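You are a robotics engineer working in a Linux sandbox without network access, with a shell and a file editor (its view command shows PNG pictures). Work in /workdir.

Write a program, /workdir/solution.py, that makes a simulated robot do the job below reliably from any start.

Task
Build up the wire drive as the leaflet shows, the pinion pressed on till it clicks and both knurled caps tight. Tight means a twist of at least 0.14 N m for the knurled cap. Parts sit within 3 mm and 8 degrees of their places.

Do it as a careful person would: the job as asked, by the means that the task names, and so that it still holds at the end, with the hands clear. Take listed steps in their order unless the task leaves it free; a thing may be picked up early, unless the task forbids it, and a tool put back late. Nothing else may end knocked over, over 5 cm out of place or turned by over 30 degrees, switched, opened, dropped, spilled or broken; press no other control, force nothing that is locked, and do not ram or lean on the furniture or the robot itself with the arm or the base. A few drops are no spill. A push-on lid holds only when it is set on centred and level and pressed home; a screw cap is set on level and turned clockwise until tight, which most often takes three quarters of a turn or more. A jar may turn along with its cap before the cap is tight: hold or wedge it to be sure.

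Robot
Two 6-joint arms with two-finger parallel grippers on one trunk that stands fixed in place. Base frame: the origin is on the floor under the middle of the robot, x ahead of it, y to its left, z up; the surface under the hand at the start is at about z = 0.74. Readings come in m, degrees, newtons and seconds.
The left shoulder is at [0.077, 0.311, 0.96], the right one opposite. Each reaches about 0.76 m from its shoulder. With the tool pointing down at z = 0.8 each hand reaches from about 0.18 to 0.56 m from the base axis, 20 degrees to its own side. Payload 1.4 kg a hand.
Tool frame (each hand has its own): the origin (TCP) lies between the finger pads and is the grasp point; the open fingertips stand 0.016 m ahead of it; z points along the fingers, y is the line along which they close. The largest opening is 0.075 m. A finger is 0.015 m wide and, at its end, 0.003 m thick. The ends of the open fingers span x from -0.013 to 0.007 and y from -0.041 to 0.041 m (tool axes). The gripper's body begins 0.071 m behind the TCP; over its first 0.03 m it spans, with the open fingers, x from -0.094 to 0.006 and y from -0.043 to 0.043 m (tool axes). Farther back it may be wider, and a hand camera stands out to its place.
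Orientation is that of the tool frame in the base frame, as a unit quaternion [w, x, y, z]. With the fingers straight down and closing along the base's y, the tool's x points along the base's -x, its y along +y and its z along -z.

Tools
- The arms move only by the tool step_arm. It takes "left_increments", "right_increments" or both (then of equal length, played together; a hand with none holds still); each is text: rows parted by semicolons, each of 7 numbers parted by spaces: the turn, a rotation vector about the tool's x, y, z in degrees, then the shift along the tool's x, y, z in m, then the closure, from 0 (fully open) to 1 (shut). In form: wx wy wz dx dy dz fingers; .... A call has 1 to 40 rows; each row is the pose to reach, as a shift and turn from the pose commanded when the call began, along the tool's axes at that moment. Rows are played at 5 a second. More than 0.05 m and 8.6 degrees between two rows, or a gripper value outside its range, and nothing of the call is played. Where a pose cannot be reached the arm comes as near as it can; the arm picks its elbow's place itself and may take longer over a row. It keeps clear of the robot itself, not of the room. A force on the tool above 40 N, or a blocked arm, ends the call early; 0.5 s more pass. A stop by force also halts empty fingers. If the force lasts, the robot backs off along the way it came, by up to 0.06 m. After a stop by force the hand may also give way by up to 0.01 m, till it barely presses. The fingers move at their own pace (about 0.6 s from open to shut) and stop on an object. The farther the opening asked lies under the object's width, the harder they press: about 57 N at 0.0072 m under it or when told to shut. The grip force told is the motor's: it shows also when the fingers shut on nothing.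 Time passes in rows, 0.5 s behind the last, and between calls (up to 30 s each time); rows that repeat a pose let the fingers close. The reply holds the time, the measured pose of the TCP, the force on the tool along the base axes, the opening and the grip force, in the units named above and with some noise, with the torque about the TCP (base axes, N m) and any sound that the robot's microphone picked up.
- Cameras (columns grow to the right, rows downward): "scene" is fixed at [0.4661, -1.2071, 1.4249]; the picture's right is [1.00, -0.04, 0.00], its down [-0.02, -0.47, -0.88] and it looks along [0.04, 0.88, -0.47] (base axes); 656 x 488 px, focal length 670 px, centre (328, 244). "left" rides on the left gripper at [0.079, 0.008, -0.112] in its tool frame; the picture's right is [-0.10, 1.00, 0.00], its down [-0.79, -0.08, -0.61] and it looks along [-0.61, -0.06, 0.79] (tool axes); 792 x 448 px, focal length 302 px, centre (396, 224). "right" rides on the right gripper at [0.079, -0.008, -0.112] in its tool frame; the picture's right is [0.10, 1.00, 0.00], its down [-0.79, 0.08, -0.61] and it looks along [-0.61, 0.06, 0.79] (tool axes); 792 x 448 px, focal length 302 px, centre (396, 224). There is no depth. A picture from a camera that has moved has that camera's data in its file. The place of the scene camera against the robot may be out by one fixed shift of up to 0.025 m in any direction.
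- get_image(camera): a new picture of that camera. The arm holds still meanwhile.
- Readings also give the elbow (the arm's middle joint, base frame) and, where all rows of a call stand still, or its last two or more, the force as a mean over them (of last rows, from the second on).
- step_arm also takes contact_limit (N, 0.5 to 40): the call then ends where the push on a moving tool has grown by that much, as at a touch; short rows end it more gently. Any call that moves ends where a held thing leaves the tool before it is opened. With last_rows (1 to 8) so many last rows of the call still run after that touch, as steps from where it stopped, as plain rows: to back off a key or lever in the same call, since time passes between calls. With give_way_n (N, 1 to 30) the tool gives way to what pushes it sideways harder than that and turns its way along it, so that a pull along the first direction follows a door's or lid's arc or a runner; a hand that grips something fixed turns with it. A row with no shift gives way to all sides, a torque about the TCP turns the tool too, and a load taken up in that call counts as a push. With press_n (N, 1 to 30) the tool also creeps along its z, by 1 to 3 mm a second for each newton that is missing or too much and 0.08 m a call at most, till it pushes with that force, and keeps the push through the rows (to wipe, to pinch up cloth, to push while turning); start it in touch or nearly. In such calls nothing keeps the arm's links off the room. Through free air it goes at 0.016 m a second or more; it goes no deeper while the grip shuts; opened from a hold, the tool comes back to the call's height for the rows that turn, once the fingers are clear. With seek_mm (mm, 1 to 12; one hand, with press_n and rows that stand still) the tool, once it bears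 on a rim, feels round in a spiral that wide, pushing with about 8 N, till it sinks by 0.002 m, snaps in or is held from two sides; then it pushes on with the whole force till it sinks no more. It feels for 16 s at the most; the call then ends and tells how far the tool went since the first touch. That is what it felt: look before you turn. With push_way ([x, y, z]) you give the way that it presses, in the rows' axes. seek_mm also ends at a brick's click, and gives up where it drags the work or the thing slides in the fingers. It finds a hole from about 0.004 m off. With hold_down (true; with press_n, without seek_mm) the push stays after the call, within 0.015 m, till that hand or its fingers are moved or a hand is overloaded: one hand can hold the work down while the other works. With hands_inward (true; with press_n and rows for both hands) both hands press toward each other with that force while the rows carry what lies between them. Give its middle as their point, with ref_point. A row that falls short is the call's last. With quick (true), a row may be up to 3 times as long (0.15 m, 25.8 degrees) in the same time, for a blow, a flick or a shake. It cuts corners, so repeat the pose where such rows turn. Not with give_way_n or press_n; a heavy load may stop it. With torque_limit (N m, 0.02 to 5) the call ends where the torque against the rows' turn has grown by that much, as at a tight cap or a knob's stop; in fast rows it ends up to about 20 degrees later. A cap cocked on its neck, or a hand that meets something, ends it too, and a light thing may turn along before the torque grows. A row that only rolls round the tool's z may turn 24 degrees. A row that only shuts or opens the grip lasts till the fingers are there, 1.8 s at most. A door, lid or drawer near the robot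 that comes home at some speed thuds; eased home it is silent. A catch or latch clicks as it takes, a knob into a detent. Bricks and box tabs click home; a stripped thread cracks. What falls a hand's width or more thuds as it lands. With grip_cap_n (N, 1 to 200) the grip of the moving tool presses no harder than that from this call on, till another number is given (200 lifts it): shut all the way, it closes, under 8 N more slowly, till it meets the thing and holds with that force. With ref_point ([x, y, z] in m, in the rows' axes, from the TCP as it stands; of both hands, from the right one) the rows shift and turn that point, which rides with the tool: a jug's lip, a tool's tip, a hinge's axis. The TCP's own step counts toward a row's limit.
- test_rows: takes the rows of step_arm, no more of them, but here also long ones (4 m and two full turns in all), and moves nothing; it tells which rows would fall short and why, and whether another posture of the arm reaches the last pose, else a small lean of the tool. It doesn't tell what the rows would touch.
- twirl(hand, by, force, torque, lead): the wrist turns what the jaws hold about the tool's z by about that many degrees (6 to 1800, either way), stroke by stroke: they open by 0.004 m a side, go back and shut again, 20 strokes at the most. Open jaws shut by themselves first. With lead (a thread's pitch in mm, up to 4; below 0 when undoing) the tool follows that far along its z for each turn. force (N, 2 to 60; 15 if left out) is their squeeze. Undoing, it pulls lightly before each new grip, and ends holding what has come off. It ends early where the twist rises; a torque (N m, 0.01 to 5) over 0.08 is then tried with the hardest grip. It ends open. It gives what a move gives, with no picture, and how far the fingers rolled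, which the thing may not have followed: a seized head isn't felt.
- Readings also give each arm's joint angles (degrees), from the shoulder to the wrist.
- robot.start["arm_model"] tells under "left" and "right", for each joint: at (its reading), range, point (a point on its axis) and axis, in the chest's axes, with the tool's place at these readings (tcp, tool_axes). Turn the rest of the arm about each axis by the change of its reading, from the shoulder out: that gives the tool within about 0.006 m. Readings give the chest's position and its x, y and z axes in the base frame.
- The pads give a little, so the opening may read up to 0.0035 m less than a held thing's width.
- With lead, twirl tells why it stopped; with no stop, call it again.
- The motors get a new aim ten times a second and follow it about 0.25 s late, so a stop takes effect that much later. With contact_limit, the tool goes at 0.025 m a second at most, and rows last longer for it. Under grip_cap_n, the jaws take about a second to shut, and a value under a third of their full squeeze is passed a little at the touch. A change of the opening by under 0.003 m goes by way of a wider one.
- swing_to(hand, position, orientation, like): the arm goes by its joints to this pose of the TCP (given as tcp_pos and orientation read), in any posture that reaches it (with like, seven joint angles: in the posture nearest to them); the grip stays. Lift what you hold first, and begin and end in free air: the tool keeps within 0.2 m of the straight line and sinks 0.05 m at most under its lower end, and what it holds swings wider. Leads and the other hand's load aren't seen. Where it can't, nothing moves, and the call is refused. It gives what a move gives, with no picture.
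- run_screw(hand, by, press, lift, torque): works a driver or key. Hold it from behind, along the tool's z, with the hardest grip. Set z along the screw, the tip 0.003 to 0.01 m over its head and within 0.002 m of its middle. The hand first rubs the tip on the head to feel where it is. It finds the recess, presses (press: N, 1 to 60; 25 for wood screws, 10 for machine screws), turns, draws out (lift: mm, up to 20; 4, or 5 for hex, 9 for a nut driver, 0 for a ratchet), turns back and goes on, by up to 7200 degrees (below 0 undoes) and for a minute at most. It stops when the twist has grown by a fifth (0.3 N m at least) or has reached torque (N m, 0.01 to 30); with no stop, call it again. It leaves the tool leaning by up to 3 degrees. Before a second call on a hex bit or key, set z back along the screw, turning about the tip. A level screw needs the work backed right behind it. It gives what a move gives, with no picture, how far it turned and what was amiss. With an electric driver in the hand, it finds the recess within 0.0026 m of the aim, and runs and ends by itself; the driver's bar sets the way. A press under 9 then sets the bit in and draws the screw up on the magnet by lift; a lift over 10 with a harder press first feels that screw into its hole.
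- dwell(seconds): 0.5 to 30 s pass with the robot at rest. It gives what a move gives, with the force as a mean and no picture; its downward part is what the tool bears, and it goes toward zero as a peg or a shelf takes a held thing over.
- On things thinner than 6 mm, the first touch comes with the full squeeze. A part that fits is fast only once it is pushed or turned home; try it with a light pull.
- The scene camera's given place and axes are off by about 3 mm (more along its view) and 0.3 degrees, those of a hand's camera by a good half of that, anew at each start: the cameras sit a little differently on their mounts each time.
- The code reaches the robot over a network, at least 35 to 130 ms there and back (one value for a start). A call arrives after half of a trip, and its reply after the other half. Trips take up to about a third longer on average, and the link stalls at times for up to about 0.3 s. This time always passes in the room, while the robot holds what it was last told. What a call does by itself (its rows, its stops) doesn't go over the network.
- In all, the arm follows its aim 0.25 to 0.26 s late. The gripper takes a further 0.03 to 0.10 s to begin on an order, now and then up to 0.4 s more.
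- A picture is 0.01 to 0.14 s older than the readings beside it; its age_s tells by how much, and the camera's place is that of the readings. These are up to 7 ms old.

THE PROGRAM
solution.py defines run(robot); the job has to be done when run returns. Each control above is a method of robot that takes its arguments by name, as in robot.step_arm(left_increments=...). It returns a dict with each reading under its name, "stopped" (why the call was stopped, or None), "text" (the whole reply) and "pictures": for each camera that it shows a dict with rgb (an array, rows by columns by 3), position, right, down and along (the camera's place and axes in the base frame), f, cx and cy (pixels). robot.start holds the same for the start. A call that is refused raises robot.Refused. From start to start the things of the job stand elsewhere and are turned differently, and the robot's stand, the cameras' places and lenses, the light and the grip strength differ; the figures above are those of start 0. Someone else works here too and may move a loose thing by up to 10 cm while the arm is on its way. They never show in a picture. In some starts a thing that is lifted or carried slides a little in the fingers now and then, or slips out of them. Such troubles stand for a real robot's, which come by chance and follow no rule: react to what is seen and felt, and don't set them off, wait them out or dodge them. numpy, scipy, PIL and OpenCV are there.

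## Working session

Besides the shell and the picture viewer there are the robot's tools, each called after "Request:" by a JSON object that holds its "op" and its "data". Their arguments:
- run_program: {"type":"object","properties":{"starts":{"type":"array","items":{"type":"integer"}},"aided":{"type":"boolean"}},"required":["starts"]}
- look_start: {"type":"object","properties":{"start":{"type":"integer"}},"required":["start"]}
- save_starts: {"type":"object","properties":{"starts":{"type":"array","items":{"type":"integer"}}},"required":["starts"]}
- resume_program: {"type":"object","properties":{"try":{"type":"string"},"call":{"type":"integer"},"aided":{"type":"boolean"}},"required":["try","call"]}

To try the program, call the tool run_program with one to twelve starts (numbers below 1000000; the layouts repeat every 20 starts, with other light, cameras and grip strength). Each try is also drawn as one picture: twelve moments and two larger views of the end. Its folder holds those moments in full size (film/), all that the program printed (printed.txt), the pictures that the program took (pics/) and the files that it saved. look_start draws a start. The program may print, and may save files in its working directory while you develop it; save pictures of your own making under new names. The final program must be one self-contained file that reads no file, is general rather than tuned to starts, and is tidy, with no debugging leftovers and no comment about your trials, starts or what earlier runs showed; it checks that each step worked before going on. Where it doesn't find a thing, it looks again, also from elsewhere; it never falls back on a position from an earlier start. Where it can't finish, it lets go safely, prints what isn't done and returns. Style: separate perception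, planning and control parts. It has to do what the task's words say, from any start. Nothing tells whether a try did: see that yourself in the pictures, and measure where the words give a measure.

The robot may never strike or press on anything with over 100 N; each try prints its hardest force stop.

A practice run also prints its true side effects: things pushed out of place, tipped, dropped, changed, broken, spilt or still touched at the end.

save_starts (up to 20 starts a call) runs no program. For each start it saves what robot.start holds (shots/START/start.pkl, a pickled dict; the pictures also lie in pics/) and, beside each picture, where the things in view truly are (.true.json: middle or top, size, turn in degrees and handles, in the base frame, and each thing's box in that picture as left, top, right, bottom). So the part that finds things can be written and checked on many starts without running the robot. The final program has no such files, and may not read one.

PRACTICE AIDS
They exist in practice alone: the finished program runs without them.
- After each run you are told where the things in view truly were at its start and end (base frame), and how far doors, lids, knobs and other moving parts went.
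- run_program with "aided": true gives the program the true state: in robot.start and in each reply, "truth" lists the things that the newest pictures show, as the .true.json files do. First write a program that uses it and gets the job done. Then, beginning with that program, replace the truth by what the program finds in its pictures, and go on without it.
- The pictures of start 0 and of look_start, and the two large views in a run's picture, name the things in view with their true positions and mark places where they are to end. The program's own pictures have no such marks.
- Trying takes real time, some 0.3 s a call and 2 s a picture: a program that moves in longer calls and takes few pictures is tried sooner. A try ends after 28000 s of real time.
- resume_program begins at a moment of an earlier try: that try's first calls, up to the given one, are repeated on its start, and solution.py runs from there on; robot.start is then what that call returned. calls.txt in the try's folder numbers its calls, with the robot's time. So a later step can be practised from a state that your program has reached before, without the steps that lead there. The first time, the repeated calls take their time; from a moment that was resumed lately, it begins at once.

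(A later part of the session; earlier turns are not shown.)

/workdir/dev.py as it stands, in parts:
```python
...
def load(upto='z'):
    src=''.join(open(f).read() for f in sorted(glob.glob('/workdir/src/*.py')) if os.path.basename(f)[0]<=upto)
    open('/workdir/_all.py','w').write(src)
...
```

View /workdir/start0/pics/000_scene.png

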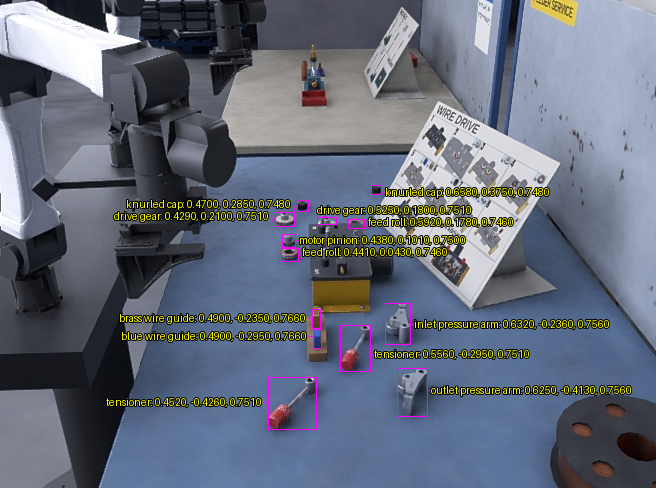

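```bash
cd /workdir && ls runs runs/015_start0 | head -120; cat dev.py dev2.py lay.py; ls shots | head -50
```

```text
runs:
002_start1
003_start0
004_start0
005_start0
005_start10
005_start6
006_start0
007_start0
008_start0
009_start10
009_start13
009_start15
009_start18
009_start19
009_start2
009_start4
009_start5
009_start6
009_start7
009_start9
010_start0
010_start6
011_start0
011_start6
012_start1
012_start11
012_start3
012_start9
013_start1
013_start14
014_start0
014_start6
015_start0
015_start9
016_start0
017_start0

runs/015_start0:
calls.txt
film
film.png
k001.pkl
k002.pkl
k003.pkl
k004.pkl
k005.pkl
k006.pkl
k007.pkl
k008.pkl
k009.pkl
k010.pkl
k011.pkl
k012.pkl
k013.pkl
k014.pkl
k015.pkl
k016.pkl
k017.pkl
k018.pkl
k019.pkl
k020.pkl
k021.pkl
k022.pkl
k023.pkl
k024.pkl
k025.pkl
k026.pkl
k027.pkl
k028.pkl
k029.pkl
k030.pkl
k031.pkl
k032.pkl
k033.pkl
k034.pkl
k035.pkl
k036.pkl
k037.pkl
k038.pkl
k039.pkl
k040.pkl
k041.pkl
k042.pkl
k043.pkl
k044.pkl
k045.pkl
k046.pkl
k047.pkl
k048.pkl
k049.pkl
k050.pkl
k051.pkl
k052.pkl
k053.pkl
k054.pkl
k055.pkl
k056.pkl
k057.pkl
k058.pkl
k059.pkl
k060.pkl
k061.pkl
k062.pkl
k063.pkl
k064.pkl
k065.pkl
k066.pkl
k067.pkl
k068.pkl
k069.pkl
k070.pkl
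k071.pkl
k072.pkl
k073.pkl
k074.pkl
k075.pkl
k076.pkl
k077.pkl
k078.pkl
import glob,pickle,sys,os,time
def load(upto='z'):
    src=''.join(open(f).read() for f in sorted(glob.glob('/workdir/src/*.py')) if os.path.basename(f)[0]<=upto)
    open('/workdir/_all.py','w').write(src)
load(os.environ.get('UPTO','z'))
from _all import *
def campose(p):
    return pose(p['position'],Rotation.from_matrix(np.array([p['right'],p['down'],p['along']]).T).as_matrix())
def tcp(r,h):
    q=r[h+'_orientation'];return pose(r[h+'_tcp_pos'],Rotation.from_quat([*q[1:],q[0]]).as_matrix())
def draw(view,items,sc=2,crop=None,size=None):
    im=cv2.resize(view.rgb[:,:,::-1],None,fx=sc,fy=sc,interpolation=cv2.INTER_CUBIC)
    allp=[]
    for sh,fr in items:
        pr=EdgeProbe(view,sh,fr)
        if len(pr.points)<1: continue
        pr.search(4);m,w=pr.match(fr,1.5);w=w/np.maximum(pr.weight,1e-6)
        for u,ww in zip(pr.pixels,w):
            cv2.circle(im,tuple(np.round(((u+.5)*sc-.5)*8).astype(int)),7,(0,255,0) if ww>0.5 else (0,255,255) if ww>0.2 else (0,0,255),-1,cv2.LINE_AA,3)
        allp.append(pr.pixels)
    if crop is not None and allp:
        P=(allp[0] if crop=='first' else np.vstack(allp))*sc;c=(P.min(0)+P.max(0))/2;h=(P.max(0)-P.min(0))/2+8*sc
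        h=np.array(size)*max(h/np.array(size))
        M=np.array([[-2*h[0]/size[0],0,c[0]+h[0]],[0,-2*h[1]/size[1],c[1]+h[1]]])
        return cv2.warpAffine(im,M,size,flags=cv2.INTER_LINEAR|cv2.WARP_INVERSE_MAP)
    return im[::-1,::-1].copy()
def sheet(ims,cols,out):
    ims=list(ims)
    while len(ims)%cols: ims.append(np.zeros_like(ims[0]))
    cv2.imwrite(out,np.vstack([np.hstack(ims[i:i+cols]) for i in range(0,len(ims),cols)]))
def label(im,t):
    cv2.putText(im,t,(3,14),0,0.5,(0,0,0),3);cv2.putText(im,t,(3,14),0,0.5,(255,255,255),1);return im
def refine(build,P,obs,fixed=(),rounds=6,sig=2.0,blurs=(2,1.5,1,1,0.8,0.8,0.8,0.8),key=lambda o:()):
    """obs: list of [view,frame,prior,cov]"""
    keys=[k for k in P if k not in fixed];P=dict(P);P0=dict(P)
    for it in range(rounds):
        B_={}
        for kk in set(map(key,obs)):
          sh=build(P,*kk);alts=[]
          for k in keys:
            for e in (0.002,-0.002,0.0003):
                a=build({**P,k:P[k]+e},*kk)
                if len(a.points)==len(sh.points):break
            else: print('bad',k);a=sh
            alts.append((a,e))
          B_[kk]=sh,alts
        H=np.eye(len(keys))/sig**2;g=np.array([P0[k]-P[k] for k in keys])/sig**2;sc=[]
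        for o in obs:
            sh,alts=B_[key(o)]
            f=fit_shape([o[0]],sh,o[2],o[3],o[1],(1.5,blurs[it]));o[1]=f.frame;sc.append(f.score)
            pr=EdgeProbe(o[0],sh,o[1])
            if len(pr.points)<10:continue
            pr.search(9);m,w=pr.match(o[1],blurs[it]);J=pr.jacobian(o[1]);eye=apply(inverse(o[1]),o[0].camera[:3,3])
            B=np.array([np.sum((a.edges(eye)[0][pr.index]-pr.points)*J[:,:3],1)/e for a,e in alts]).T
            B[np.abs(B)>50]=0
            A=(J.T*w)@J+np.linalg.inv(o[3]);C=(J.T*w)@B
            H+=(B.T*w)@B-C.T@np.linalg.solve(A,C);g+=(B.T*w)@m-C.T@np.linalg.solve(A,(J.T*w)@m+np.linalg.inv(o[3])@step_between(o[1],o[2]))
        d=np.linalg.solve(H,g)
        for k,x in zip(keys,d):P[k]+=x
    print('score',np.round(np.mean(sc),3),np.round(np.min(sc),3))
    return {k:round(float(v),2) for k,v in P.items()}
from dev import *
np.set_printoptions(precision=1,suppress=True,linewidth=200)
KINDS=dict(pinion=PINION,gear=GEAR,roll=ROLL,cap=CAP,blue=BLUE_GUIDE,brass=BRASS_GUIDE,inlet=INLET_ARM,outlet=OUTLET_ARM,tensioner=TENSIONER)
HTRUE=pose((0.52,-0.05,0.808))
def tframe(t):
    k=[v for n,v in KINDS.items() if n in t['name']][0]
    yaw=0 if k.is_round else t['yaw']+90
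    off={INLET_ARM:(0.0122,-0.0292),OUTLET_ARM:(0.0122,0.0292),TENSIONER:(-0.0445,0)}.get(k,(0,0))
    half={PINION:10.3,GEAR:11,ROLL:6,CAP:8.3,BLUE_GUIDE:8.7,BRASS_GUIDE:8.7,INLET_ARM:16.3,OUTLET_ARM:16.3,TENSIONER:11}[k]
    return k,inverse(HTRUE)@level_pose(t['centre'],yaw)@pose((*off,-half*MM))
def tparts(truth): return [Part(*tframe(t)) for t in truth or () if any(n in t['name'] for n in KINDS)]
from dev2 import *
L=pickle.load(open('layouts.pkl','rb'))
ims=[]
for n in range(20):
    im=np.full((250,420,3),255,np.uint8)
    def px(p): return np.c_[(0.5-p[:,1])*400,(0.32-p[:,0])*400].astype(np.int32)
    for sh,fr in [(HOUSING,np.eye(4))]+[(p.kind.shape,p.frame) for p in tparts(L[n])]:
        for s in sh.solids: cv2.fillConvexPoly(im,cv2.convexHull(px(apply(fr,s[3]))),(90,90,90) if sh is HOUSING else (0,0,200) if sh is TENSIONER.shape else (200,0,0) if sh in(INLET_ARM.shape,OUTLET_ARM.shape) else (0,150,0) if sh is PINION.shape else (0,0,0) if sh is CAP.shape else (0,160,220))
    cv2.rectangle(im,(0,0),(419,249),(0,0,0));ims.append(label(im,str(n)))
sheet(ims,4,'v/a.png')
print([t['name'] for t in L[0]])
for n in range(20): print(n,[(t['name'][:6],t['centre'][:2],t['yaw']) for t in L[n] if 'arm' in t['name'] or 'leaf' in t['name'] or 'pinion' in t['name']])
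0
1
10
11
12
13
14
15
16
17
18
19
2
3
4
5
6
7
8
9
```

```bash
cd /workdir && for r in 015_start0 015_start9; do echo == $r; grep -E "STEP|held|at grip|entered|TROUBLE|inspect|aligned|down" runs/$r/log.txt | cut -c1-170; done | head -230
```

```text
== 015_start0
STEP pinion right hold 0 0 20 yaws 50 30 cost 4 call 25 t=67 cpu=46
  at grip [-0.1 -0.4 -1.1|-0.3 -0.1 -0.2]
TROUBLE pinion the fingers missed the part
STEP pinion right hold 0 0 20 yaws 50 30 cost 4 call 34 t=105 cpu=51
  at grip [0.8 -0.2 1.6|0.1 -0.1 -0.2]
  held 0.67 0.70 63 [-0.2 -0.1 -0.1|-0.0 0.1 -0.0] [0.5 0.4 -0.6|-0.0 -0.2 0.2]  TRUE [-0.5 -0.7  0.2] yaw -6 tilt 0
  held 0.81 0.83 65 [-0.3 -0.1 0.2|0.0 0.1 -0.0] [-1.1 -0.6 0.8|-0.0 0.4 -0.2]  TRUE [-0.9 -0.3  0.5] yaw -25 tilt 0
  held 0.81 0.83 65 [-0.3 -0.1 0.2|0.0 0.1 -0.0] [-0.9 -0.6 0.7|-0.0 0.3 -0.1]  TRUE [-1.1 -0.2  0.3] yaw -26 tilt 0
  aligned [1.6 0.2 21.4|0.4 -0.1 -0.1]
  held 0.84 0.86 65 [-0.2 -0.1 0.2|0.0 0.1 -0.0] [-0.7 -0.5 0.6|0.0 0.2 -0.1]  TRUE [-0.6 -0.9  0.4] yaw -26 tilt 0
  aligned [0.1 -0.1 18.3|0.3 0.1 -0.1]
  held 0.86 0.85 65 [-0.2 -0.1 0.1|-0.0 0.1 -0.0] [-0.6 -0.4 0.5|-0.0 0.1 -0.0]  TRUE [-0.1 -0.3  0.5] yaw -26 tilt 1
  entered [0.1 0.3 11.2|0.3 -0.2 -0.2]
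  down [0.8 -0.4 -0.2|0.1 -0.1 -0.2]
  inspect 0.81 0.81 67 [0.3 0.1 0.2|0.1 0.2 0.0] [0.3 0.1 0.1|0.1 0.4 -0.2] TRUE [-0.   0.   0.7] yaw -26 tilt 0
STEP drive gear left hold 0 0 25 yaws -20 -40 cost 5 call 55 t=133 cpu=59
  at grip [-1.0 -0.5 0.8|-0.2 0.2 0.0]
  held 0.82 0.83 108 [0.4 -0.1 0.3|0.0 0.2 0.0] [0.5 -0.1 0.2|0.0 0.6 0.2]  TRUE [ 1.3  1.3 -0.1] yaw 33 tilt 0
  held 0.84 0.86 108 [-0.2 0.1 0.0|0.1 0.3 0.0] [-0.4 0.2 0.1|0.4 0.8 0.3]  TRUE [0.4 0.1 0.3] yaw 12 tilt 1
  held 0.86 0.86 108 [-0.1 0.1 0.1|0.1 0.1 0.0] [-0.2 0.2 0.1|0.2 0.2 0.0]  TRUE [ 0.1 -0.4 -0.3] yaw 13 tilt 0
  aligned [2.4 1.4 34.3|0.2 -0.3 0.2]
  held 0.84 0.84 108 [-0.0 0.0 0.0|0.1 0.1 -0.0] [-0.0 0.0 0.0|0.2 0.2 0.0]  TRUE [ 0.1 -0.  -0. ] yaw 13 tilt 0
  aligned [1.4 1.0 34.0|0.2 0.3 0.1]
  held 0.84 0.85 108 [-0.0 0.0 -0.0|0.1 0.2 0.0] [-0.1 0.0 -0.0|0.2 0.5 0.2]  TRUE [ 0.8 -0.5 -0.3] yaw 13 tilt 0
  aligned [0.7 1.5 32.3|0.3 0.6 0.1]
  held 0.86 0.86 101 [-0.1 0.1 0.1|0.0 0.0 -0.0] [-0.1 0.2 0.1|0.1 0.1 -0.1]  TRUE [ 0.7 -0.3 -0.1] yaw 13 tilt 0
  entered [0.3 1.3 21.1|0.2 0.6 0.1]
  down [-0.4 0.2 -1.0|0.0 0.3 -0.1]
  inspect 0.78 0.79 60 [0.1 0.1 0.3|-0.1 0.0 0.0] [-0.1 0.2 0.5|-0.1 0.3 0.0] TRUE [ 0.  0. -0.] yaw 13 tilt 0
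STEP drive gear left hold 0 0 35 yaws -20 -40 cost 7 call 79 t=170 cpu=66
  at grip [0.2 0.5 0.5|-0.4 0.1 0.0]
  held 0.83 0.83 106 [0.3 0.0 -0.3|-0.0 0.0 0.0] [0.7 -0.1 -0.5|-0.1 -0.0 0.1]  TRUE [ 0.5 -0.   0. ] yaw -22 tilt 0
  held 0.81 0.81 106 [-0.0 -0.1 -0.1|0.0 0.1 0.0] [-0.0 -0.1 -0.1|0.0 0.2 0.1]  TRUE [-0.5 -0.  -0. ] yaw -42 tilt 1
  held 0.80 0.80 106 [-0.1 0.1 -0.0|0.1 0.2 0.0] [-0.2 0.2 0.0|0.4 0.4 -0.0]  TRUE [ 0.1 -0.3  0.5] yaw -41 tilt 0
  aligned [1.4 0.3 35.5|-0.0 0.4 0.4]
  held 0.82 0.83 106 [-0.1 -0.0 0.0|-0.1 0.0 0.0] [-0.1 -0.0 0.0|-0.1 0.0 0.1]  TRUE [-0.4 -0.3  0.1] yaw -41 tilt 0
  aligned [0.9 1.3 30.9|-0.0 0.4 0.4]
  held 0.79 0.79 105 [-0.0 0.1 -0.0|0.1 0.1 -0.0] [-0.1 0.2 0.0|0.3 0.2 -0.1]  TRUE [ 0.2  0.  -0.3] yaw -41 tilt 1
  aligned [1.3 -0.0 34.3|0.1 0.1 0.4]
  held 0.82 0.82 106 [0.0 -0.0 0.0|-0.1 -0.0 0.0] [0.1 -0.1 -0.0|-0.2 -0.1 0.0]  TRUE [ 0.1 -0.4  0.1] yaw -41 tilt 0
  entered [-1.1 0.4 23.9|0.1 0.1 0.3]
  down [-0.4 0.0 0.4|0.0 0.0 0.4]
  inspect 0.89 0.90 68 [-0.1 -0.1 0.0|0.1 0.3 0.0] [-0.4 0.2 0.2|0.4 0.7 0.0] TRUE [ 0.  0. -0.] yaw -41 tilt 0
STEP feed roll right hold 0 0 25 yaws 50 30 cost 5 call 102 t=203 cpu=76
  at grip [-2.5 -1.8 2.4|-0.2 0.8 -0.1]
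TROUBLE feed roll the fingers missed the part
STEP feed roll left hold 0 0 25 yaws -20 -60 cost 6 call 109 t=226 cpu=82
  at grip [-0.2 -0.5 -0.0|-0.2 -0.1 0.2]
  held 0.70 0.70 194 [0.2 0.1 0.0|0.2 0.1 -0.0] [0.6 -0.1 -0.2|0.3 -0.0 -0.4]  TRUE [ 2.1 -2.  -0.1] yaw 14 tilt 0
  held 0.76 0.76 194 [0.0 -0.1 -0.2|0.2 0.1 0.0] [0.2 -0.4 -0.4|0.1 0.1 0.0]  TRUE [ 0.  -0.6  0. ] yaw -25 tilt 1
  held 0.77 0.78 194 [0.2 -0.3 -0.2|-0.1 -0.1 -0.0] [0.4 -0.8 -0.5|-0.3 -0.2 -0.0]  TRUE [-0.5  0.1 -0.3] yaw -26 tilt 0
  aligned [-0.0 -0.1 16.3|0.2 0.1 0.3]
  held 0.74 0.74 185 [0.0 -0.1 -0.0|-0.1 0.0 0.0] [0.1 -0.2 -0.1|-0.2 0.1 0.2]  TRUE [-0.1 -0.7 -0. ] yaw -26 tilt 0
  entered [0.1 -0.3 8.0|0.1 0.0 0.3]
  down [-0.9 -0.9 -0.6|0.2 0.1 -0.1]
  inspect 0.81 0.80 132 [0.3 -0.2 0.3|-0.3 0.2 -0.0] [0.4 -0.4 0.2|-0.6 0.2 -0.1] TRUE [ 0. -1. -0.] yaw -26 tilt 0
STEP feed roll right hold 0 0 0 yaws 130 130 cost 4 call 129 t=262 cpu=90
  at grip [0.3 0.7 0.2|-0.0 -0.2 0.1]
  held 0.90 0.91 206 [-0.2 0.2 -0.1|0.0 0.1 0.0] [-0.3 0.3 -0.3|0.1 0.3 0.0]  TRUE [-1.1  0.5 -0.3] yaw 4 tilt 0
  held 0.82 0.82 205 [-0.1 0.1 -0.1|0.1 0.0 0.0] [-0.1 0.1 -0.2|0.2 0.1 0.0]  TRUE [0.3 0.3 0.8] yaw 4 tilt 0
  held 0.83 0.83 205 [-0.0 -0.0 -0.0|0.0 0.0 0.0] [-0.1 0.0 -0.1|0.1 0.1 -0.0]  TRUE [0.5 0.8 0.5] yaw 4 tilt 1
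  aligned [-1.0 0.2 16.5|0.1 0.0 0.1]
  held 0.85 0.86 205 [0.0 -0.0 0.0|0.0 -0.0 0.0] [0.1 -0.0 0.1|-0.0 -0.1 0.0]  TRUE [0.4 0.3 1.1] yaw 4 tilt 1
  entered [-1.4 -0.3 5.9|-0.2 0.1 0.1]
  down [-0.2 -0.6 -1.3|-0.1 0.0 0.2]
  inspect 0.88 0.90 190 [-1.0 -0.2 -0.4|0.3 -0.2 0.0] [-1.0 -0.2 -0.5|0.5 -0.3 -0.2] TRUE [ 0.  0. -0.] yaw 4 tilt 0
STEP blue wire guide right hold 0 0 35 yaws -1 0 cost 9 call 149 t=298 cpu=96
  at grip [-0.8 0.1 -0.0|0.0 0.1 -0.4]
  held 0.97 0.98 25 [-0.0 -0.1 0.2|-0.1 0.0 0.1] [-0.4 -0.1 0.3|-0.2 0.4 0.4]  TRUE [ 1.7  1.5 -0.2] yaw 0 tilt 0
  held 0.88 0.90 50 [0.1 0.1 0.0|0.0 -0.2 0.0] [0.1 0.1 0.1|0.1 -1.6 0.1]  TRUE [-0.2 -0.6 -0.1] yaw 1 tilt 0
  held 0.86 0.88 50 [-0.1 0.1 -0.0|-0.1 0.0 0.1] [-0.2 0.1 0.1|-0.3 -0.1 0.5]  TRUE [-0.4  0.2  0.2] yaw 1 tilt 0
  aligned [0.1 -0.2 9.1|-0.1 -0.2 0.2]
  held 0.84 0.87 38 [0.0 0.1 -0.0|-0.0 -0.0 0.0] [0.1 0.1 -0.0|-0.1 -0.3 0.2]  TRUE [-0.1  0.2  0.5] yaw 1 tilt 1
  entered [0.3 -0.2 3.8|0.1 -0.5 0.1]
  down [0.6 0.0 -0.5|0.0 -0.2 -0.2]
  inspect 0.94 0.94 45 [-0.0 -0.2 0.2|0.0 -0.0 -0.2] [-0.6 -0.3 0.5|0.0 -0.2 -0.2] TRUE [0.2 0.  0.3] yaw 0 tilt 0
STEP brass wire guide right hold 2 90 30 yaws -4 0 cost 12 call 168 t=330 cpu=104
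  at grip [1.3 0.8 -0.3|0.1 -0.5 0.2]
  held 0.69 0.89 28 [-0.0 -0.1 -0.4|-0.0 -0.0 0.1] [0.2 0.5 -0.8|2.2 -1.2 1.7] SLID TRUE [ 1.  -0.7  0.5] yaw 0 tilt 0
  held 0.49 0.85 43 [-0.1 0.0 0.1|-0.0 -0.0 -0.3] [-0.2 -0.7 -2.4|-1.6 0.9 -1.8] SLID TRUE [-0.1  0.5 -0.1] yaw -1 tilt 1
  held 0.89 0.95 29 [0.0 -0.1 -0.3|-0.1 -0.0 0.0] [0.0 0.1 -0.7|-1.9 -0.1 0.0]  TRUE [ 0.5  1.  -0.1] yaw 0 tilt 0
  aligned [-1.8 -1.0 7.4|-0.7 0.4 -0.5]
  held 0.93 0.95 29 [-0.0 0.0 -0.0|-0.0 -0.0 -0.0] [0.0 -0.7 0.1|-2.9 -0.2 0.0]  TRUE [0.1 1.  0.6] yaw 0 tilt 0
  aligned [-1.4 -1.0 7.7|-0.7 0.2 -0.3]
  held 0.84 0.88 34 [0.0 0.1 0.0|0.0 -0.1 0.0] [0.0 0.9 -0.4|1.2 -0.3 0.1]  TRUE [-0.1  0.6  0.4] yaw 0 tilt 0
  aligned [-1.2 -0.6 8.9|-0.2 0.1 0.0]
  held 0.83 0.85 28 [0.0 -0.0 -0.0|0.0 -0.0 0.0] [0.0 0.5 -0.3|1.2 -0.1 0.1]  TRUE [ 0.3  0.6 -0.2] yaw 0 tilt 0
  entered [-0.1 -0.6 4.5|-0.1 -0.3 0.0]
  held 0.84 0.85 43 [0.0 0.1 0.0|0.0 -0.0 -0.1] [-0.0 0.2 -0.0|0.1 0.1 -0.2]  TRUE [-0.4  0.3  0.6] yaw 0 tilt 1
  aligned [0.1 -0.3 12.7|0.1 -0.5 -0.0]
  held 0.81 0.83 29 [-0.0 -0.0 -0.1|-0.0 -0.0 0.0] [-0.0 0.6 -0.4|0.9 -0.1 0.2]  TRUE [-0.   0.4 -0.8] yaw 0 tilt 0
  entered [0.2 -0.4 4.1|-0.1 -0.1 -0.1]
  down [0.4 -0.2 1.0|-0.2 -0.0 -0.0]
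  inspect 0.85 0.94 42 [-0.3 -0.0 -0.4|0.0 0.6 0.7] [-0.7 0.4 -0.7|-0.1 2.2 -0.0] TRUE [0.2 0.  0.3] yaw 0 tilt 0
STEP knurled cap left hold 0 0 25 yaws 0 -40 cost 5 call 196 t=369 cpu=114
  at grip [-0.5 -0.3 -0.3|-0.1 -0.0 0.3]
  held 0.78 0.79 56 [0.4 0.0 0.6|0.0 -0.1 -0.0] [0.4 0.1 0.7|0.2 -0.1 -0.3]  TRUE [ 0.4 -0.5 -0.8] yaw -24 tilt 0
  held 0.73 0.74 55 [-0.0 0.0 -0.1|-0.1 -0.1 -0.0] [0.0 -0.0 -0.2|-0.1 -0.4 -0.3]  TRUE [ 0.5 -0.8 -0.8] yaw -63 tilt 1
  held 0.72 0.74 56 [0.1 -0.1 -0.0|-0.0 -0.1 -0.0] [0.6 -0.6 -0.4|-0.2 -0.5 -0.2]  TRUE [ 0.1 -0.3 -0.1] yaw -63 tilt 0
  aligned [0.4 -0.7 14.8|0.0 -0.4 0.0]
  held 0.68 0.69 55 [0.1 0.0 -0.1|0.0 -0.0 -0.0] [0.3 -0.2 -0.3|-0.2 -0.2 -0.0]  TRUE [ 0.2 -0.3 -0.2] yaw -63 tilt 0
  entered [-0.2 0.3 5.9|0.2 0.0 -0.0]
== 015_start9
STEP pinion left hold 0 0 25 yaws -20 -40 cost 6 call 25 t=74 cpu=55
  at grip [-0.3 0.5 -0.5|0.1 0.3 0.1]
  held 0.73 0.74 63 [-0.5 0.0 -0.5|-0.1 0.0 0.0] [0.2 -0.4 -0.4|-3.1 -4.9 1.6]  TRUE [ 1.3 -1.4  0.4] yaw 37 tilt 0
  held 0.83 0.83 62 [-0.2 0.2 0.1|0.1 0.1 -0.0] [-0.6 0.6 0.4|0.4 0.2 -0.2]  TRUE [-0.1  0.2 -0.2] yaw 17 tilt 1
  held 0.79 0.80 63 [-0.2 0.1 0.1|0.0 0.0 -0.0] [0.3 -0.3 0.4|-3.1 -4.6 -0.7]  TRUE [ 0.5 -0.5  0.3] yaw 17 tilt 0
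  aligned [1.0 -0.5 17.4|0.3 0.0 0.0]
  held 0.82 0.82 63 [-0.0 0.1 0.1|0.0 0.0 -0.0] [-0.1 0.1 0.1|0.1 0.1 -0.1]  TRUE [-0.1 -0.1 -0.2] yaw 17 tilt 1
  entered [0.1 0.1 8.9|0.5 0.2 0.1]
  down [-0.5 1.3 -0.3|0.6 0.3 0.1]
  inspect 0.78 0.78 65 [0.2 -0.2 0.3|0.1 -0.2 0.0] [0.5 -0.3 0.2|-0.0 -0.6 0.3] TRUE [-0.   0.   0.7] yaw 17 tilt 0
STEP drive gear right hold 0 0 25 yaws 50 30 cost 5 call 44 t=119 cpu=63
  at grip [-1.0 -0.4 -0.4|-0.1 0.1 -0.4]
  held 0.70 0.72 112 [-0.2 -0.0 0.2|0.2 0.2 -0.1] [-0.4 -0.1 0.3|0.3 0.5 -0.7]  TRUE [-1.1 -0.6 -1.2] yaw -6 tilt 0
  held 0.42 0.85 112 [-0.3 -0.4 -0.4|-0.0 0.1 0.0] [-0.0 -0.2 -2.6|-0.6 0.2 0.5] SLID TRUE [-0.3  0.5 -0. ] yaw -27 tilt 1
  held 0.81 0.81 114 [-0.0 -0.0 0.0|-0.0 -0.0 0.0] [-0.1 -0.1 0.1|-0.1 -0.0 0.1]  TRUE [ 0.1 -0.5  0.1] yaw -28 tilt 1
  aligned [-0.6 -0.5 31.9|-0.5 0.0 -0.0]
  held 0.85 0.84 114 [-0.0 -0.0 0.0|-0.0 -0.0 0.0] [-0.0 -0.0 0.0|-0.0 -0.1 0.1]  TRUE [-0.  -0.   0.5] yaw -27 tilt 1
  entered [-1.0 0.0 25.5|-0.3 -0.1 0.0]
  down [0.7 -1.5 0.6|0.1 -0.1 -0.1]
  inspect 0.86 0.86 78 [-0.2 -0.4 0.2|-0.1 0.1 0.0] [-0.6 -0.7 0.5|-0.4 0.5 -0.0] TRUE [ 0.  0. -0.] yaw -28 tilt 0
STEP drive gear left hold 0 0 35 yaws -10 -40 cost 7 call 64 t=156 cpu=71
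  at grip [-0.9 0.8 -0.3|-0.0 -0.0 0.0]
  held 0.82 0.82 105 [0.0 0.2 -0.2|0.3 -0.1 -0.1] [0.1 0.2 -0.2|0.5 -0.1 -0.5]  TRUE [ 0.6 -0.8  0.5] yaw -34 tilt 0
  held 0.81 0.82 105 [-0.2 0.1 0.0|0.1 0.1 0.0] [-0.3 0.2 0.1|0.2 0.3 0.0]  TRUE [-0.3 -0.5  0.4] yaw -64 tilt 0
  held 0.82 0.82 105 [-0.1 0.1 0.0|0.1 0.1 0.0] [-0.2 0.2 0.1|0.1 0.2 0.0]  TRUE [ 0.5  0.1 -0.6] yaw -64 tilt 1
  aligned [-0.0 1.9 31.6|0.5 0.4 0.2]
  held 0.83 0.83 105 [0.0 0.0 0.0|0.0 -0.0 -0.0] [0.0 0.0 -0.0|0.1 -0.0 -0.1]  TRUE [ 0.4 -0.1  0.3] yaw -64 tilt 0
  aligned [1.1 0.1 34.7|0.2 -0.1 -0.0]
  held 0.84 0.84 105 [-0.0 -0.0 0.0|-0.1 -0.0 0.0] [0.0 -0.1 -0.0|-0.2 -0.1 0.1]  TRUE [ 0.3 -0.5  0.5] yaw -64 tilt 0
  entered [-1.3 0.5 23.5|0.1 -0.1 -0.2]
  down [-0.6 1.1 1.5|0.2 -0.3 -0.1]
  inspect 0.85 0.87 68 [-0.3 0.2 0.2|-0.1 0.0 -0.0] [-0.6 0.5 0.5|0.1 0.1 0.0] TRUE [ 0.  0. -0.] yaw -64 tilt 0
STEP feed roll left hold 0 0 25 yaws -10 -60 cost 7 call 86 t=191 cpu=78
  at grip [0.4 -0.3 1.2|-0.1 0.0 0.3]
  held 0.79 0.80 197 [0.4 -0.0 0.1|0.1 0.0 -0.0] [0.7 -0.1 -0.1|0.1 -0.1 -0.2]  TRUE [ 1.1 -2.4 -0.7] yaw -3 tilt 0
  held 0.82 0.81 196 [-0.0 0.0 -0.1|0.1 -0.0 -0.0] [-0.0 0.0 -0.1|0.1 -0.1 -0.2]  TRUE [-0.2 -0.7 -0.3] yaw -52 tilt 1
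  held 0.83 0.83 195 [0.1 -0.1 -0.1|-0.0 0.0 0.0] [0.2 -0.3 -0.2|-0.1 -0.1 0.0]  TRUE [ 0.5 -0.6 -0.8] yaw -52 tilt 1
  aligned [1.0 -0.4 16.8|0.6 -0.6 0.2]
  held 0.83 0.83 196 [0.0 -0.1 -0.1|-0.0 -0.0 0.0] [0.1 -0.3 -0.2|-0.1 -0.1 0.0]  TRUE [ 0.1  0.1 -0.4] yaw -53 tilt 0
  entered [-0.1 -3.1 13.4|-0.2 -0.4 -0.1]
  held 0.84 0.83 192 [0.0 -0.0 -0.0|-0.1 -0.0 0.0] [0.1 -0.2 -0.1|-0.2 -0.1 0.0]  TRUE [ 0.2 -0.7 -0.5] yaw -53 tilt 1
  aligned [-1.7 -1.3 13.5|-0.1 0.5 -0.1]
  held 0.82 0.82 196 [-0.0 0.1 0.0|0.1 0.0 -0.0] [-0.1 0.2 0.1|0.1 0.0 -0.0]  TRUE [ 0.2 -0.2 -0.9] yaw -52 tilt 0
  aligned [1.3 -1.8 19.9|-0.2 0.1 0.0]
  held 0.83 0.83 196 [0.0 -0.1 -0.0|-0.1 0.0 0.0] [0.1 -0.2 -0.1|-0.1 0.0 0.1]  TRUE [-0.4 -0.3  0.5] yaw -52 tilt 0
  aligned [0.9 -1.7 16.5|-0.4 1.0 0.1]
  held 0.84 0.83 170 [0.0 0.1 0.1|-0.1 -0.2 -0.0] [0.0 0.1 0.1|-0.1 -0.3 -0.3]  TRUE [ 0.5  0.1 -0.4] yaw -52 tilt 0
  entered [-0.5 -0.1 4.4|-0.0 -0.2 0.1]
  down [-0.7 1.7 -1.2|0.0 -0.1 0.2]
  inspect 0.89 0.89 136 [-0.2 -0.1 0.7|-0.2 -0.3 0.0] [-0.2 -0.1 0.8|-0.2 -0.5 0.3] TRUE [ 0. -1. -0.] yaw -52 tilt 0
STEP feed roll left hold 0 0 35 yaws -20 -40 cost 7 call 114 t=227 cpu=87
  at grip [-0.9 0.5 -1.7|0.2 0.2 0.2]
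  held 0.71 0.72 178 [0.0 0.0 -0.4|-0.0 -0.3 -0.0] [0.6 -0.2 -0.6|-0.1 -0.5 -0.1]  TRUE [-1.1 -1.  -0.6] yaw 10 tilt 0
  held 0.74 0.73 177 [-0.1 0.1 -0.1|0.3 0.1 -0.0] [-0.6 0.6 0.1|0.5 0.3 -0.2]  TRUE [-0.1 -0.4  0.1] yaw -10 tilt 0
  held 0.72 0.72 178 [-0.0 0.0 0.0|0.1 0.1 -0.0] [-0.1 0.1 0.0|0.2 0.1 -0.1]  TRUE [-0.6 -0.3 -0.3] yaw -10 tilt 1
  aligned [-0.9 2.3 13.3|0.7 1.0 0.5]
  held 0.71 0.72 178 [-0.1 0.1 0.0|0.1 0.1 -0.0] [-0.7 0.5 0.3|0.2 0.2 0.0]  TRUE [-0.5  0.1 -0.1] yaw -10 tilt 0
  aligned [-0.0 0.9 18.1|0.3 0.3 0.1]
  held 0.73 0.73 178 [0.1 -0.0 0.0|-0.0 -0.1 -0.0] [0.2 -0.2 -0.0|-0.1 -0.1 0.0]  TRUE [-0.4 -0.3 -0.6] yaw -10 tilt 0
  entered [-0.6 0.3 10.6|0.1 -0.1 0.1]
  held 0.72 0.72 178 [-0.1 0.1 0.0|-0.0 0.0 0.0] [-0.4 0.3 0.2|0.0 0.1 0.0]  TRUE [-0.  -0.3 -0.5] yaw -10 tilt 0
  aligned [0.5 -0.7 17.5|0.0 -0.1 -0.1]
  held 0.73 0.73 178 [0.1 -0.0 -0.0|-0.0 -0.0 -0.0] [0.2 -0.2 -0.1|-0.0 0.0 0.0]  TRUE [-0.6  0.4 -0.5] yaw -10 tilt 0
  entered [-0.4 -0.4 10.5|0.0 -0.1 -0.0]
  down [-1.2 0.1 1.6|0.0 -0.2 -0.1]
  inspect 0.84 0.83 116 [-0.5 -0.2 0.1|-0.3 -0.6 0.0] [-0.3 -0.4 0.0|-0.5 -0.8 0.1] TRUE [-1.  0. -0.] yaw -10 tilt 0
STEP blue wire guide right hold 0 0 35 yaws -1 0 cost 11 call 140 t=266 cpu=99
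  at grip [-0.5 0.4 0.4|-0.1 -0.1 -0.6]
  held 0.91 0.94 28 [-0.1 -0.1 -0.1|-0.2 -0.0 0.1] [-0.3 -0.2 -0.0|-0.7 -1.0 0.6]  TRUE [ 1.4  2.  -0.3] yaw 0 tilt 1
  held 0.83 0.85 54 [0.4 0.2 0.1|0.2 -0.1 -0.0] [1.3 0.3 -0.4|0.5 -0.4 -0.2]  TRUE [-0.2 -0.3  0.4] yaw 0 tilt 1
  held 0.85 0.87 53 [0.1 0.1 0.3|0.1 -0.1 0.0] [0.1 0.0 0.3|0.7 -2.5 -1.1]  TRUE [-0.1 -0.5 -1.3] yaw -1 tilt 0
  aligned [1.8 -0.5 10.6|0.1 -0.1 0.1]
  held 0.82 0.84 52 [0.0 0.0 -0.1|0.0 -0.1 -0.0] [0.4 0.1 -0.3|0.4 -1.2 -0.4]  TRUE [-0.6 -0.2 -0.7] yaw -1 tilt 0
  aligned [1.3 -0.8 12.0|0.1 0.1 -0.1]
  held 0.82 0.83 51 [-0.0 -0.0 -0.0|0.0 -0.0 0.0] [0.1 -0.0 -0.1|0.2 -1.2 -0.1]  TRUE [-0.2 -1.  -0.9] yaw -1 tilt 0
  aligned [0.9 -1.0 10.2|0.2 0.1 -0.2]
  held 0.84 0.88 40 [0.0 0.0 -0.1|0.1 -0.0 -0.1] [0.4 0.1 -0.2|0.8 -1.4 -1.1]  TRUE [-0.3  0.1 -0.2] yaw -1 tilt 1
  entered [0.5 -0.1 6.5|0.1 -0.6 -0.3]
  held 0.83 0.84 52 [0.1 0.0 0.1|0.1 -0.1 -0.0] [0.6 0.1 -0.1|0.2 -1.9 -0.1]  TRUE [-0.2 -0.3 -0.5] yaw -1 tilt 1
  aligned [-0.1 -0.7 11.8|-0.2 -0.2 -0.5]
  held 0.79 0.80 38 [0.0 -0.0 -0.1|-0.0 -0.0 -0.0] [0.3 -0.0 -0.1|-0.0 -1.3 -0.3]  TRUE [ 0.  -0.1 -0.5] yaw -1 tilt 1
  entered [0.2 0.1 2.8|-0.1 -0.2 -0.5]
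  down [0.7 -0.4 -0.5|0.0 -0.5 -0.3]
  inspect 0.86 0.90 46 [0.0 0.1 0.6|0.2 0.0 -0.4] [0.3 0.2 0.7|0.6 -1.9 -0.5] TRUE [0.2 0.  0.3] yaw -1 tilt 0
STEP brass wire guide right hold 2 90 35 yaws 5 0 cost 14 call 169 t=311 cpu=110
  at grip [0.8 0.3 1.0|0.2 -0.0 0.3]
  held 0.75 0.86 28 [0.5 0.1 -0.2|0.0 -0.1 0.3] [0.4 0.8 -0.5|1.0 -0.9 1.1] SLID TRUE [-0.9 -1.8  0.1] yaw 1 tilt 1
  held 0.66 0.75 45 [0.1 -0.1 -0.2|-0.0 0.1 0.1] [-0.8 -0.3 0.1|-0.5 1.2 -1.1] SLID TRUE [ 1.2 -1.5  1. ] yaw -1 tilt 1
  held 0.85 0.83 23 [-0.1 0.1 0.2|0.1 0.0 -0.0] [0.5 -4.3 -6.3|-2.7 -1.4 2.0]  TRUE [ 0.2 -1.3  0.6] yaw -1 tilt 1
  aligned [-2.5 -0.7 7.7|-0.2 1.0 -0.7]
  held 0.73 0.75 32 [0.0 -0.0 -0.1|0.1 0.0 -0.0] [0.0 0.9 -0.4|2.3 0.2 -0.4]  TRUE [ 0.6 -1.8  0.7] yaw -1 tilt 1
  aligned [-0.9 -0.2 9.6|-0.0 0.4 -0.4]
  held 0.81 0.91 24 [-0.0 0.0 0.1|0.0 0.0 -0.0] [-0.3 -1.9 -7.4|-3.4 0.7 -0.4] SLID TRUE [0.4 0.3 7.9] yaw 0 tilt 1
  entered [-2.2 -2.3 -0.6|-3.3 1.0 -0.8]
  down [-0.9 -2.3 -0.3|-0.6 0.2 -0.3]
  inspect 0.87 0.88 40 [0.1 0.0 -0.1|0.0 -0.0 0.4] [0.2 2.0 -1.2|-0.1 -0.4 -0.5] TRUE [0.2 0.  0.3] yaw 0 tilt 0
STEP knurled cap left hold 0 0 25 yaws 10 -30 cost 5 call 190 t=342 cpu=118
  at grip [0.3 0.8 0.8|-0.0 -0.2 0.3]
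  held 0.74 0.75 59 [-0.1 0.1 -0.2|0.0 0.1 -0.0] [0.1 0.1 -0.5|0.2 0.7 -0.4]  TRUE [ 3.2 -3.2  0.3] yaw 15 tilt 0
  held 0.78 0.79 61 [0.1 0.0 0.0|-0.1 -0.3 -0.0] [0.2 -0.1 -0.0|0.0 -0.9 -0.6]  TRUE [ 0.8 -1.  -0.9] yaw -24 tilt 1
  held 0.77 0.79 61 [0.1 -0.1 -0.1|-0.0 -0.2 -0.0] [0.7 -0.6 -0.5|-0.0 -0.6 -0.3]  TRUE [ 0.7 -0.5 -0.3] yaw -24 tilt 1
  aligned [1.8 -0.5 13.0|0.1 -0.4 0.1]
  held 0.80 0.80 60 [0.0 -0.1 -0.0|-0.1 -0.1 -0.0] [0.4 -0.4 -0.2|-0.1 -0.4 -0.1]  TRUE [ 0.2  0.2 -0.9] yaw -25 tilt 1
  aligned [0.3 -1.2 12.6|0.0 0.1 -0.1]
  held 0.79 0.81 61 [-0.0 0.1 -0.2|0.0 -0.1 -0.0] [0.1 0.1 -0.2|-0.0 -0.5 -0.3]  TRUE [ 0.3 -0.2 -0.2] yaw -24 tilt 0
  entered [-0.3 0.2 5.9|0.0 0.1 -0.1]
```

```bash
cd /workdir && python - <<'E'
import pickle
L=pickle.load(open('layouts.pkl','rb'))
names=set(t['name'] for n in range(20) for t in L[n]);print(names)
for n in range(20): print(n,[(t['name'],t['centre']) for t in L[n] if not any(k in t['name'] for k in('pinion','gear','roll','cap','guide','arm','tensioner'))])
st=pickle.load(open('runs/015_start0/start.pkl','rb'));print(st['arm_model']['left'])
E
grep -n -B3 -A3 "at grip \[-2.5" runs/015_start0/log.txt | cut -c1-220; cat runs/015_start0/printed.txt | tail -5
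```

```text
{'inlet pressure arm', 'knurled cap', 'motor pinion', 'brass wire guide', 'feed roll', 'outlet pressure arm', 'drive gear', 'tensioner', 'blue wire guide'}
0 []
1 []
2 []
3 []
4 []
5 []
6 []
7 []
8 []
9 []
10 []
11 []
12 []
13 []
14 []
15 []
16 []
17 []
18 []
19 []
{'at': [-33.38, 4.66, 0.0, 95.05, 80.05, 90.29, -33.16], 'range': [[-148.0, 173.0], [-88.0, 118.0], [0.0, 0.0], [2.0, 175.0], [-88.0, 88.0], [2.0, 178.0], [-118.0, 118.0]], 'point': [[0.06, 0.3, -0.0409], [0.0767, 0.311, 0.0], [0.0767, 0.311, 0.0], [0.0946, 0.3228, 0.2631], [0.3047, 0.4612, 0.2809], [0.338, 0.4831, 0.2071], [0.305, 0.4616, 0.1716]], 'axis': [[0.0, 0.0, -1.0], [-0.5502, 0.835, 0.0], [0.0, 0.0, 0.0], [-0.5502, 0.835, 0.0], [-0.5502, 0.835, 0.0], [0.835, 0.5502, 0.0042], [-0.0007, -0.0065, 1.0]], 'slides': [False, False, False, False, False, False, False], 'tcp': [0.2611, 0.4623, 0.0406], 'tool_axes': [[-1.0, -0.0039, -0.0007], [-0.0039, 1.0, 0.0065], [0.0007, 0.0065, -1.0]]}
231-  pic 42 call 107 t=222 cpu=80
232-  locate 0.72 213 [0.3 -0.6 0.7|0.1 0.0 0.0] TRUE [-0.7  0.2 -0.7] yaw 4 tilt 0
233-    r rows 7 {'contact_limit': 15} miss [-2.4 -1.9  2.3] F [-8.1 -3.2  8.1] T [ 11. -63. -15.] gap 42.4 
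234:  at grip [-2.5 -1.8 2.4|-0.2 0.8 -0.1]
235-    r rows 6  miss [ 0.8  0.6 -3.8] F [ 1.9  1.8 -0.8] T [-1.  0. -3.] gap 42.6 
236-TROUBLE feed roll the fingers missed the part
237-STEP feed roll left hold 0 0 25 yaws -20 -60 cost 6 call 109 t=226 cpu=82
    ~~~~~~~~~~~~^^^^^^^^^^^^
  File "solution.py", line 1632, in tighten
    raise SystemExit
SystemExit
```

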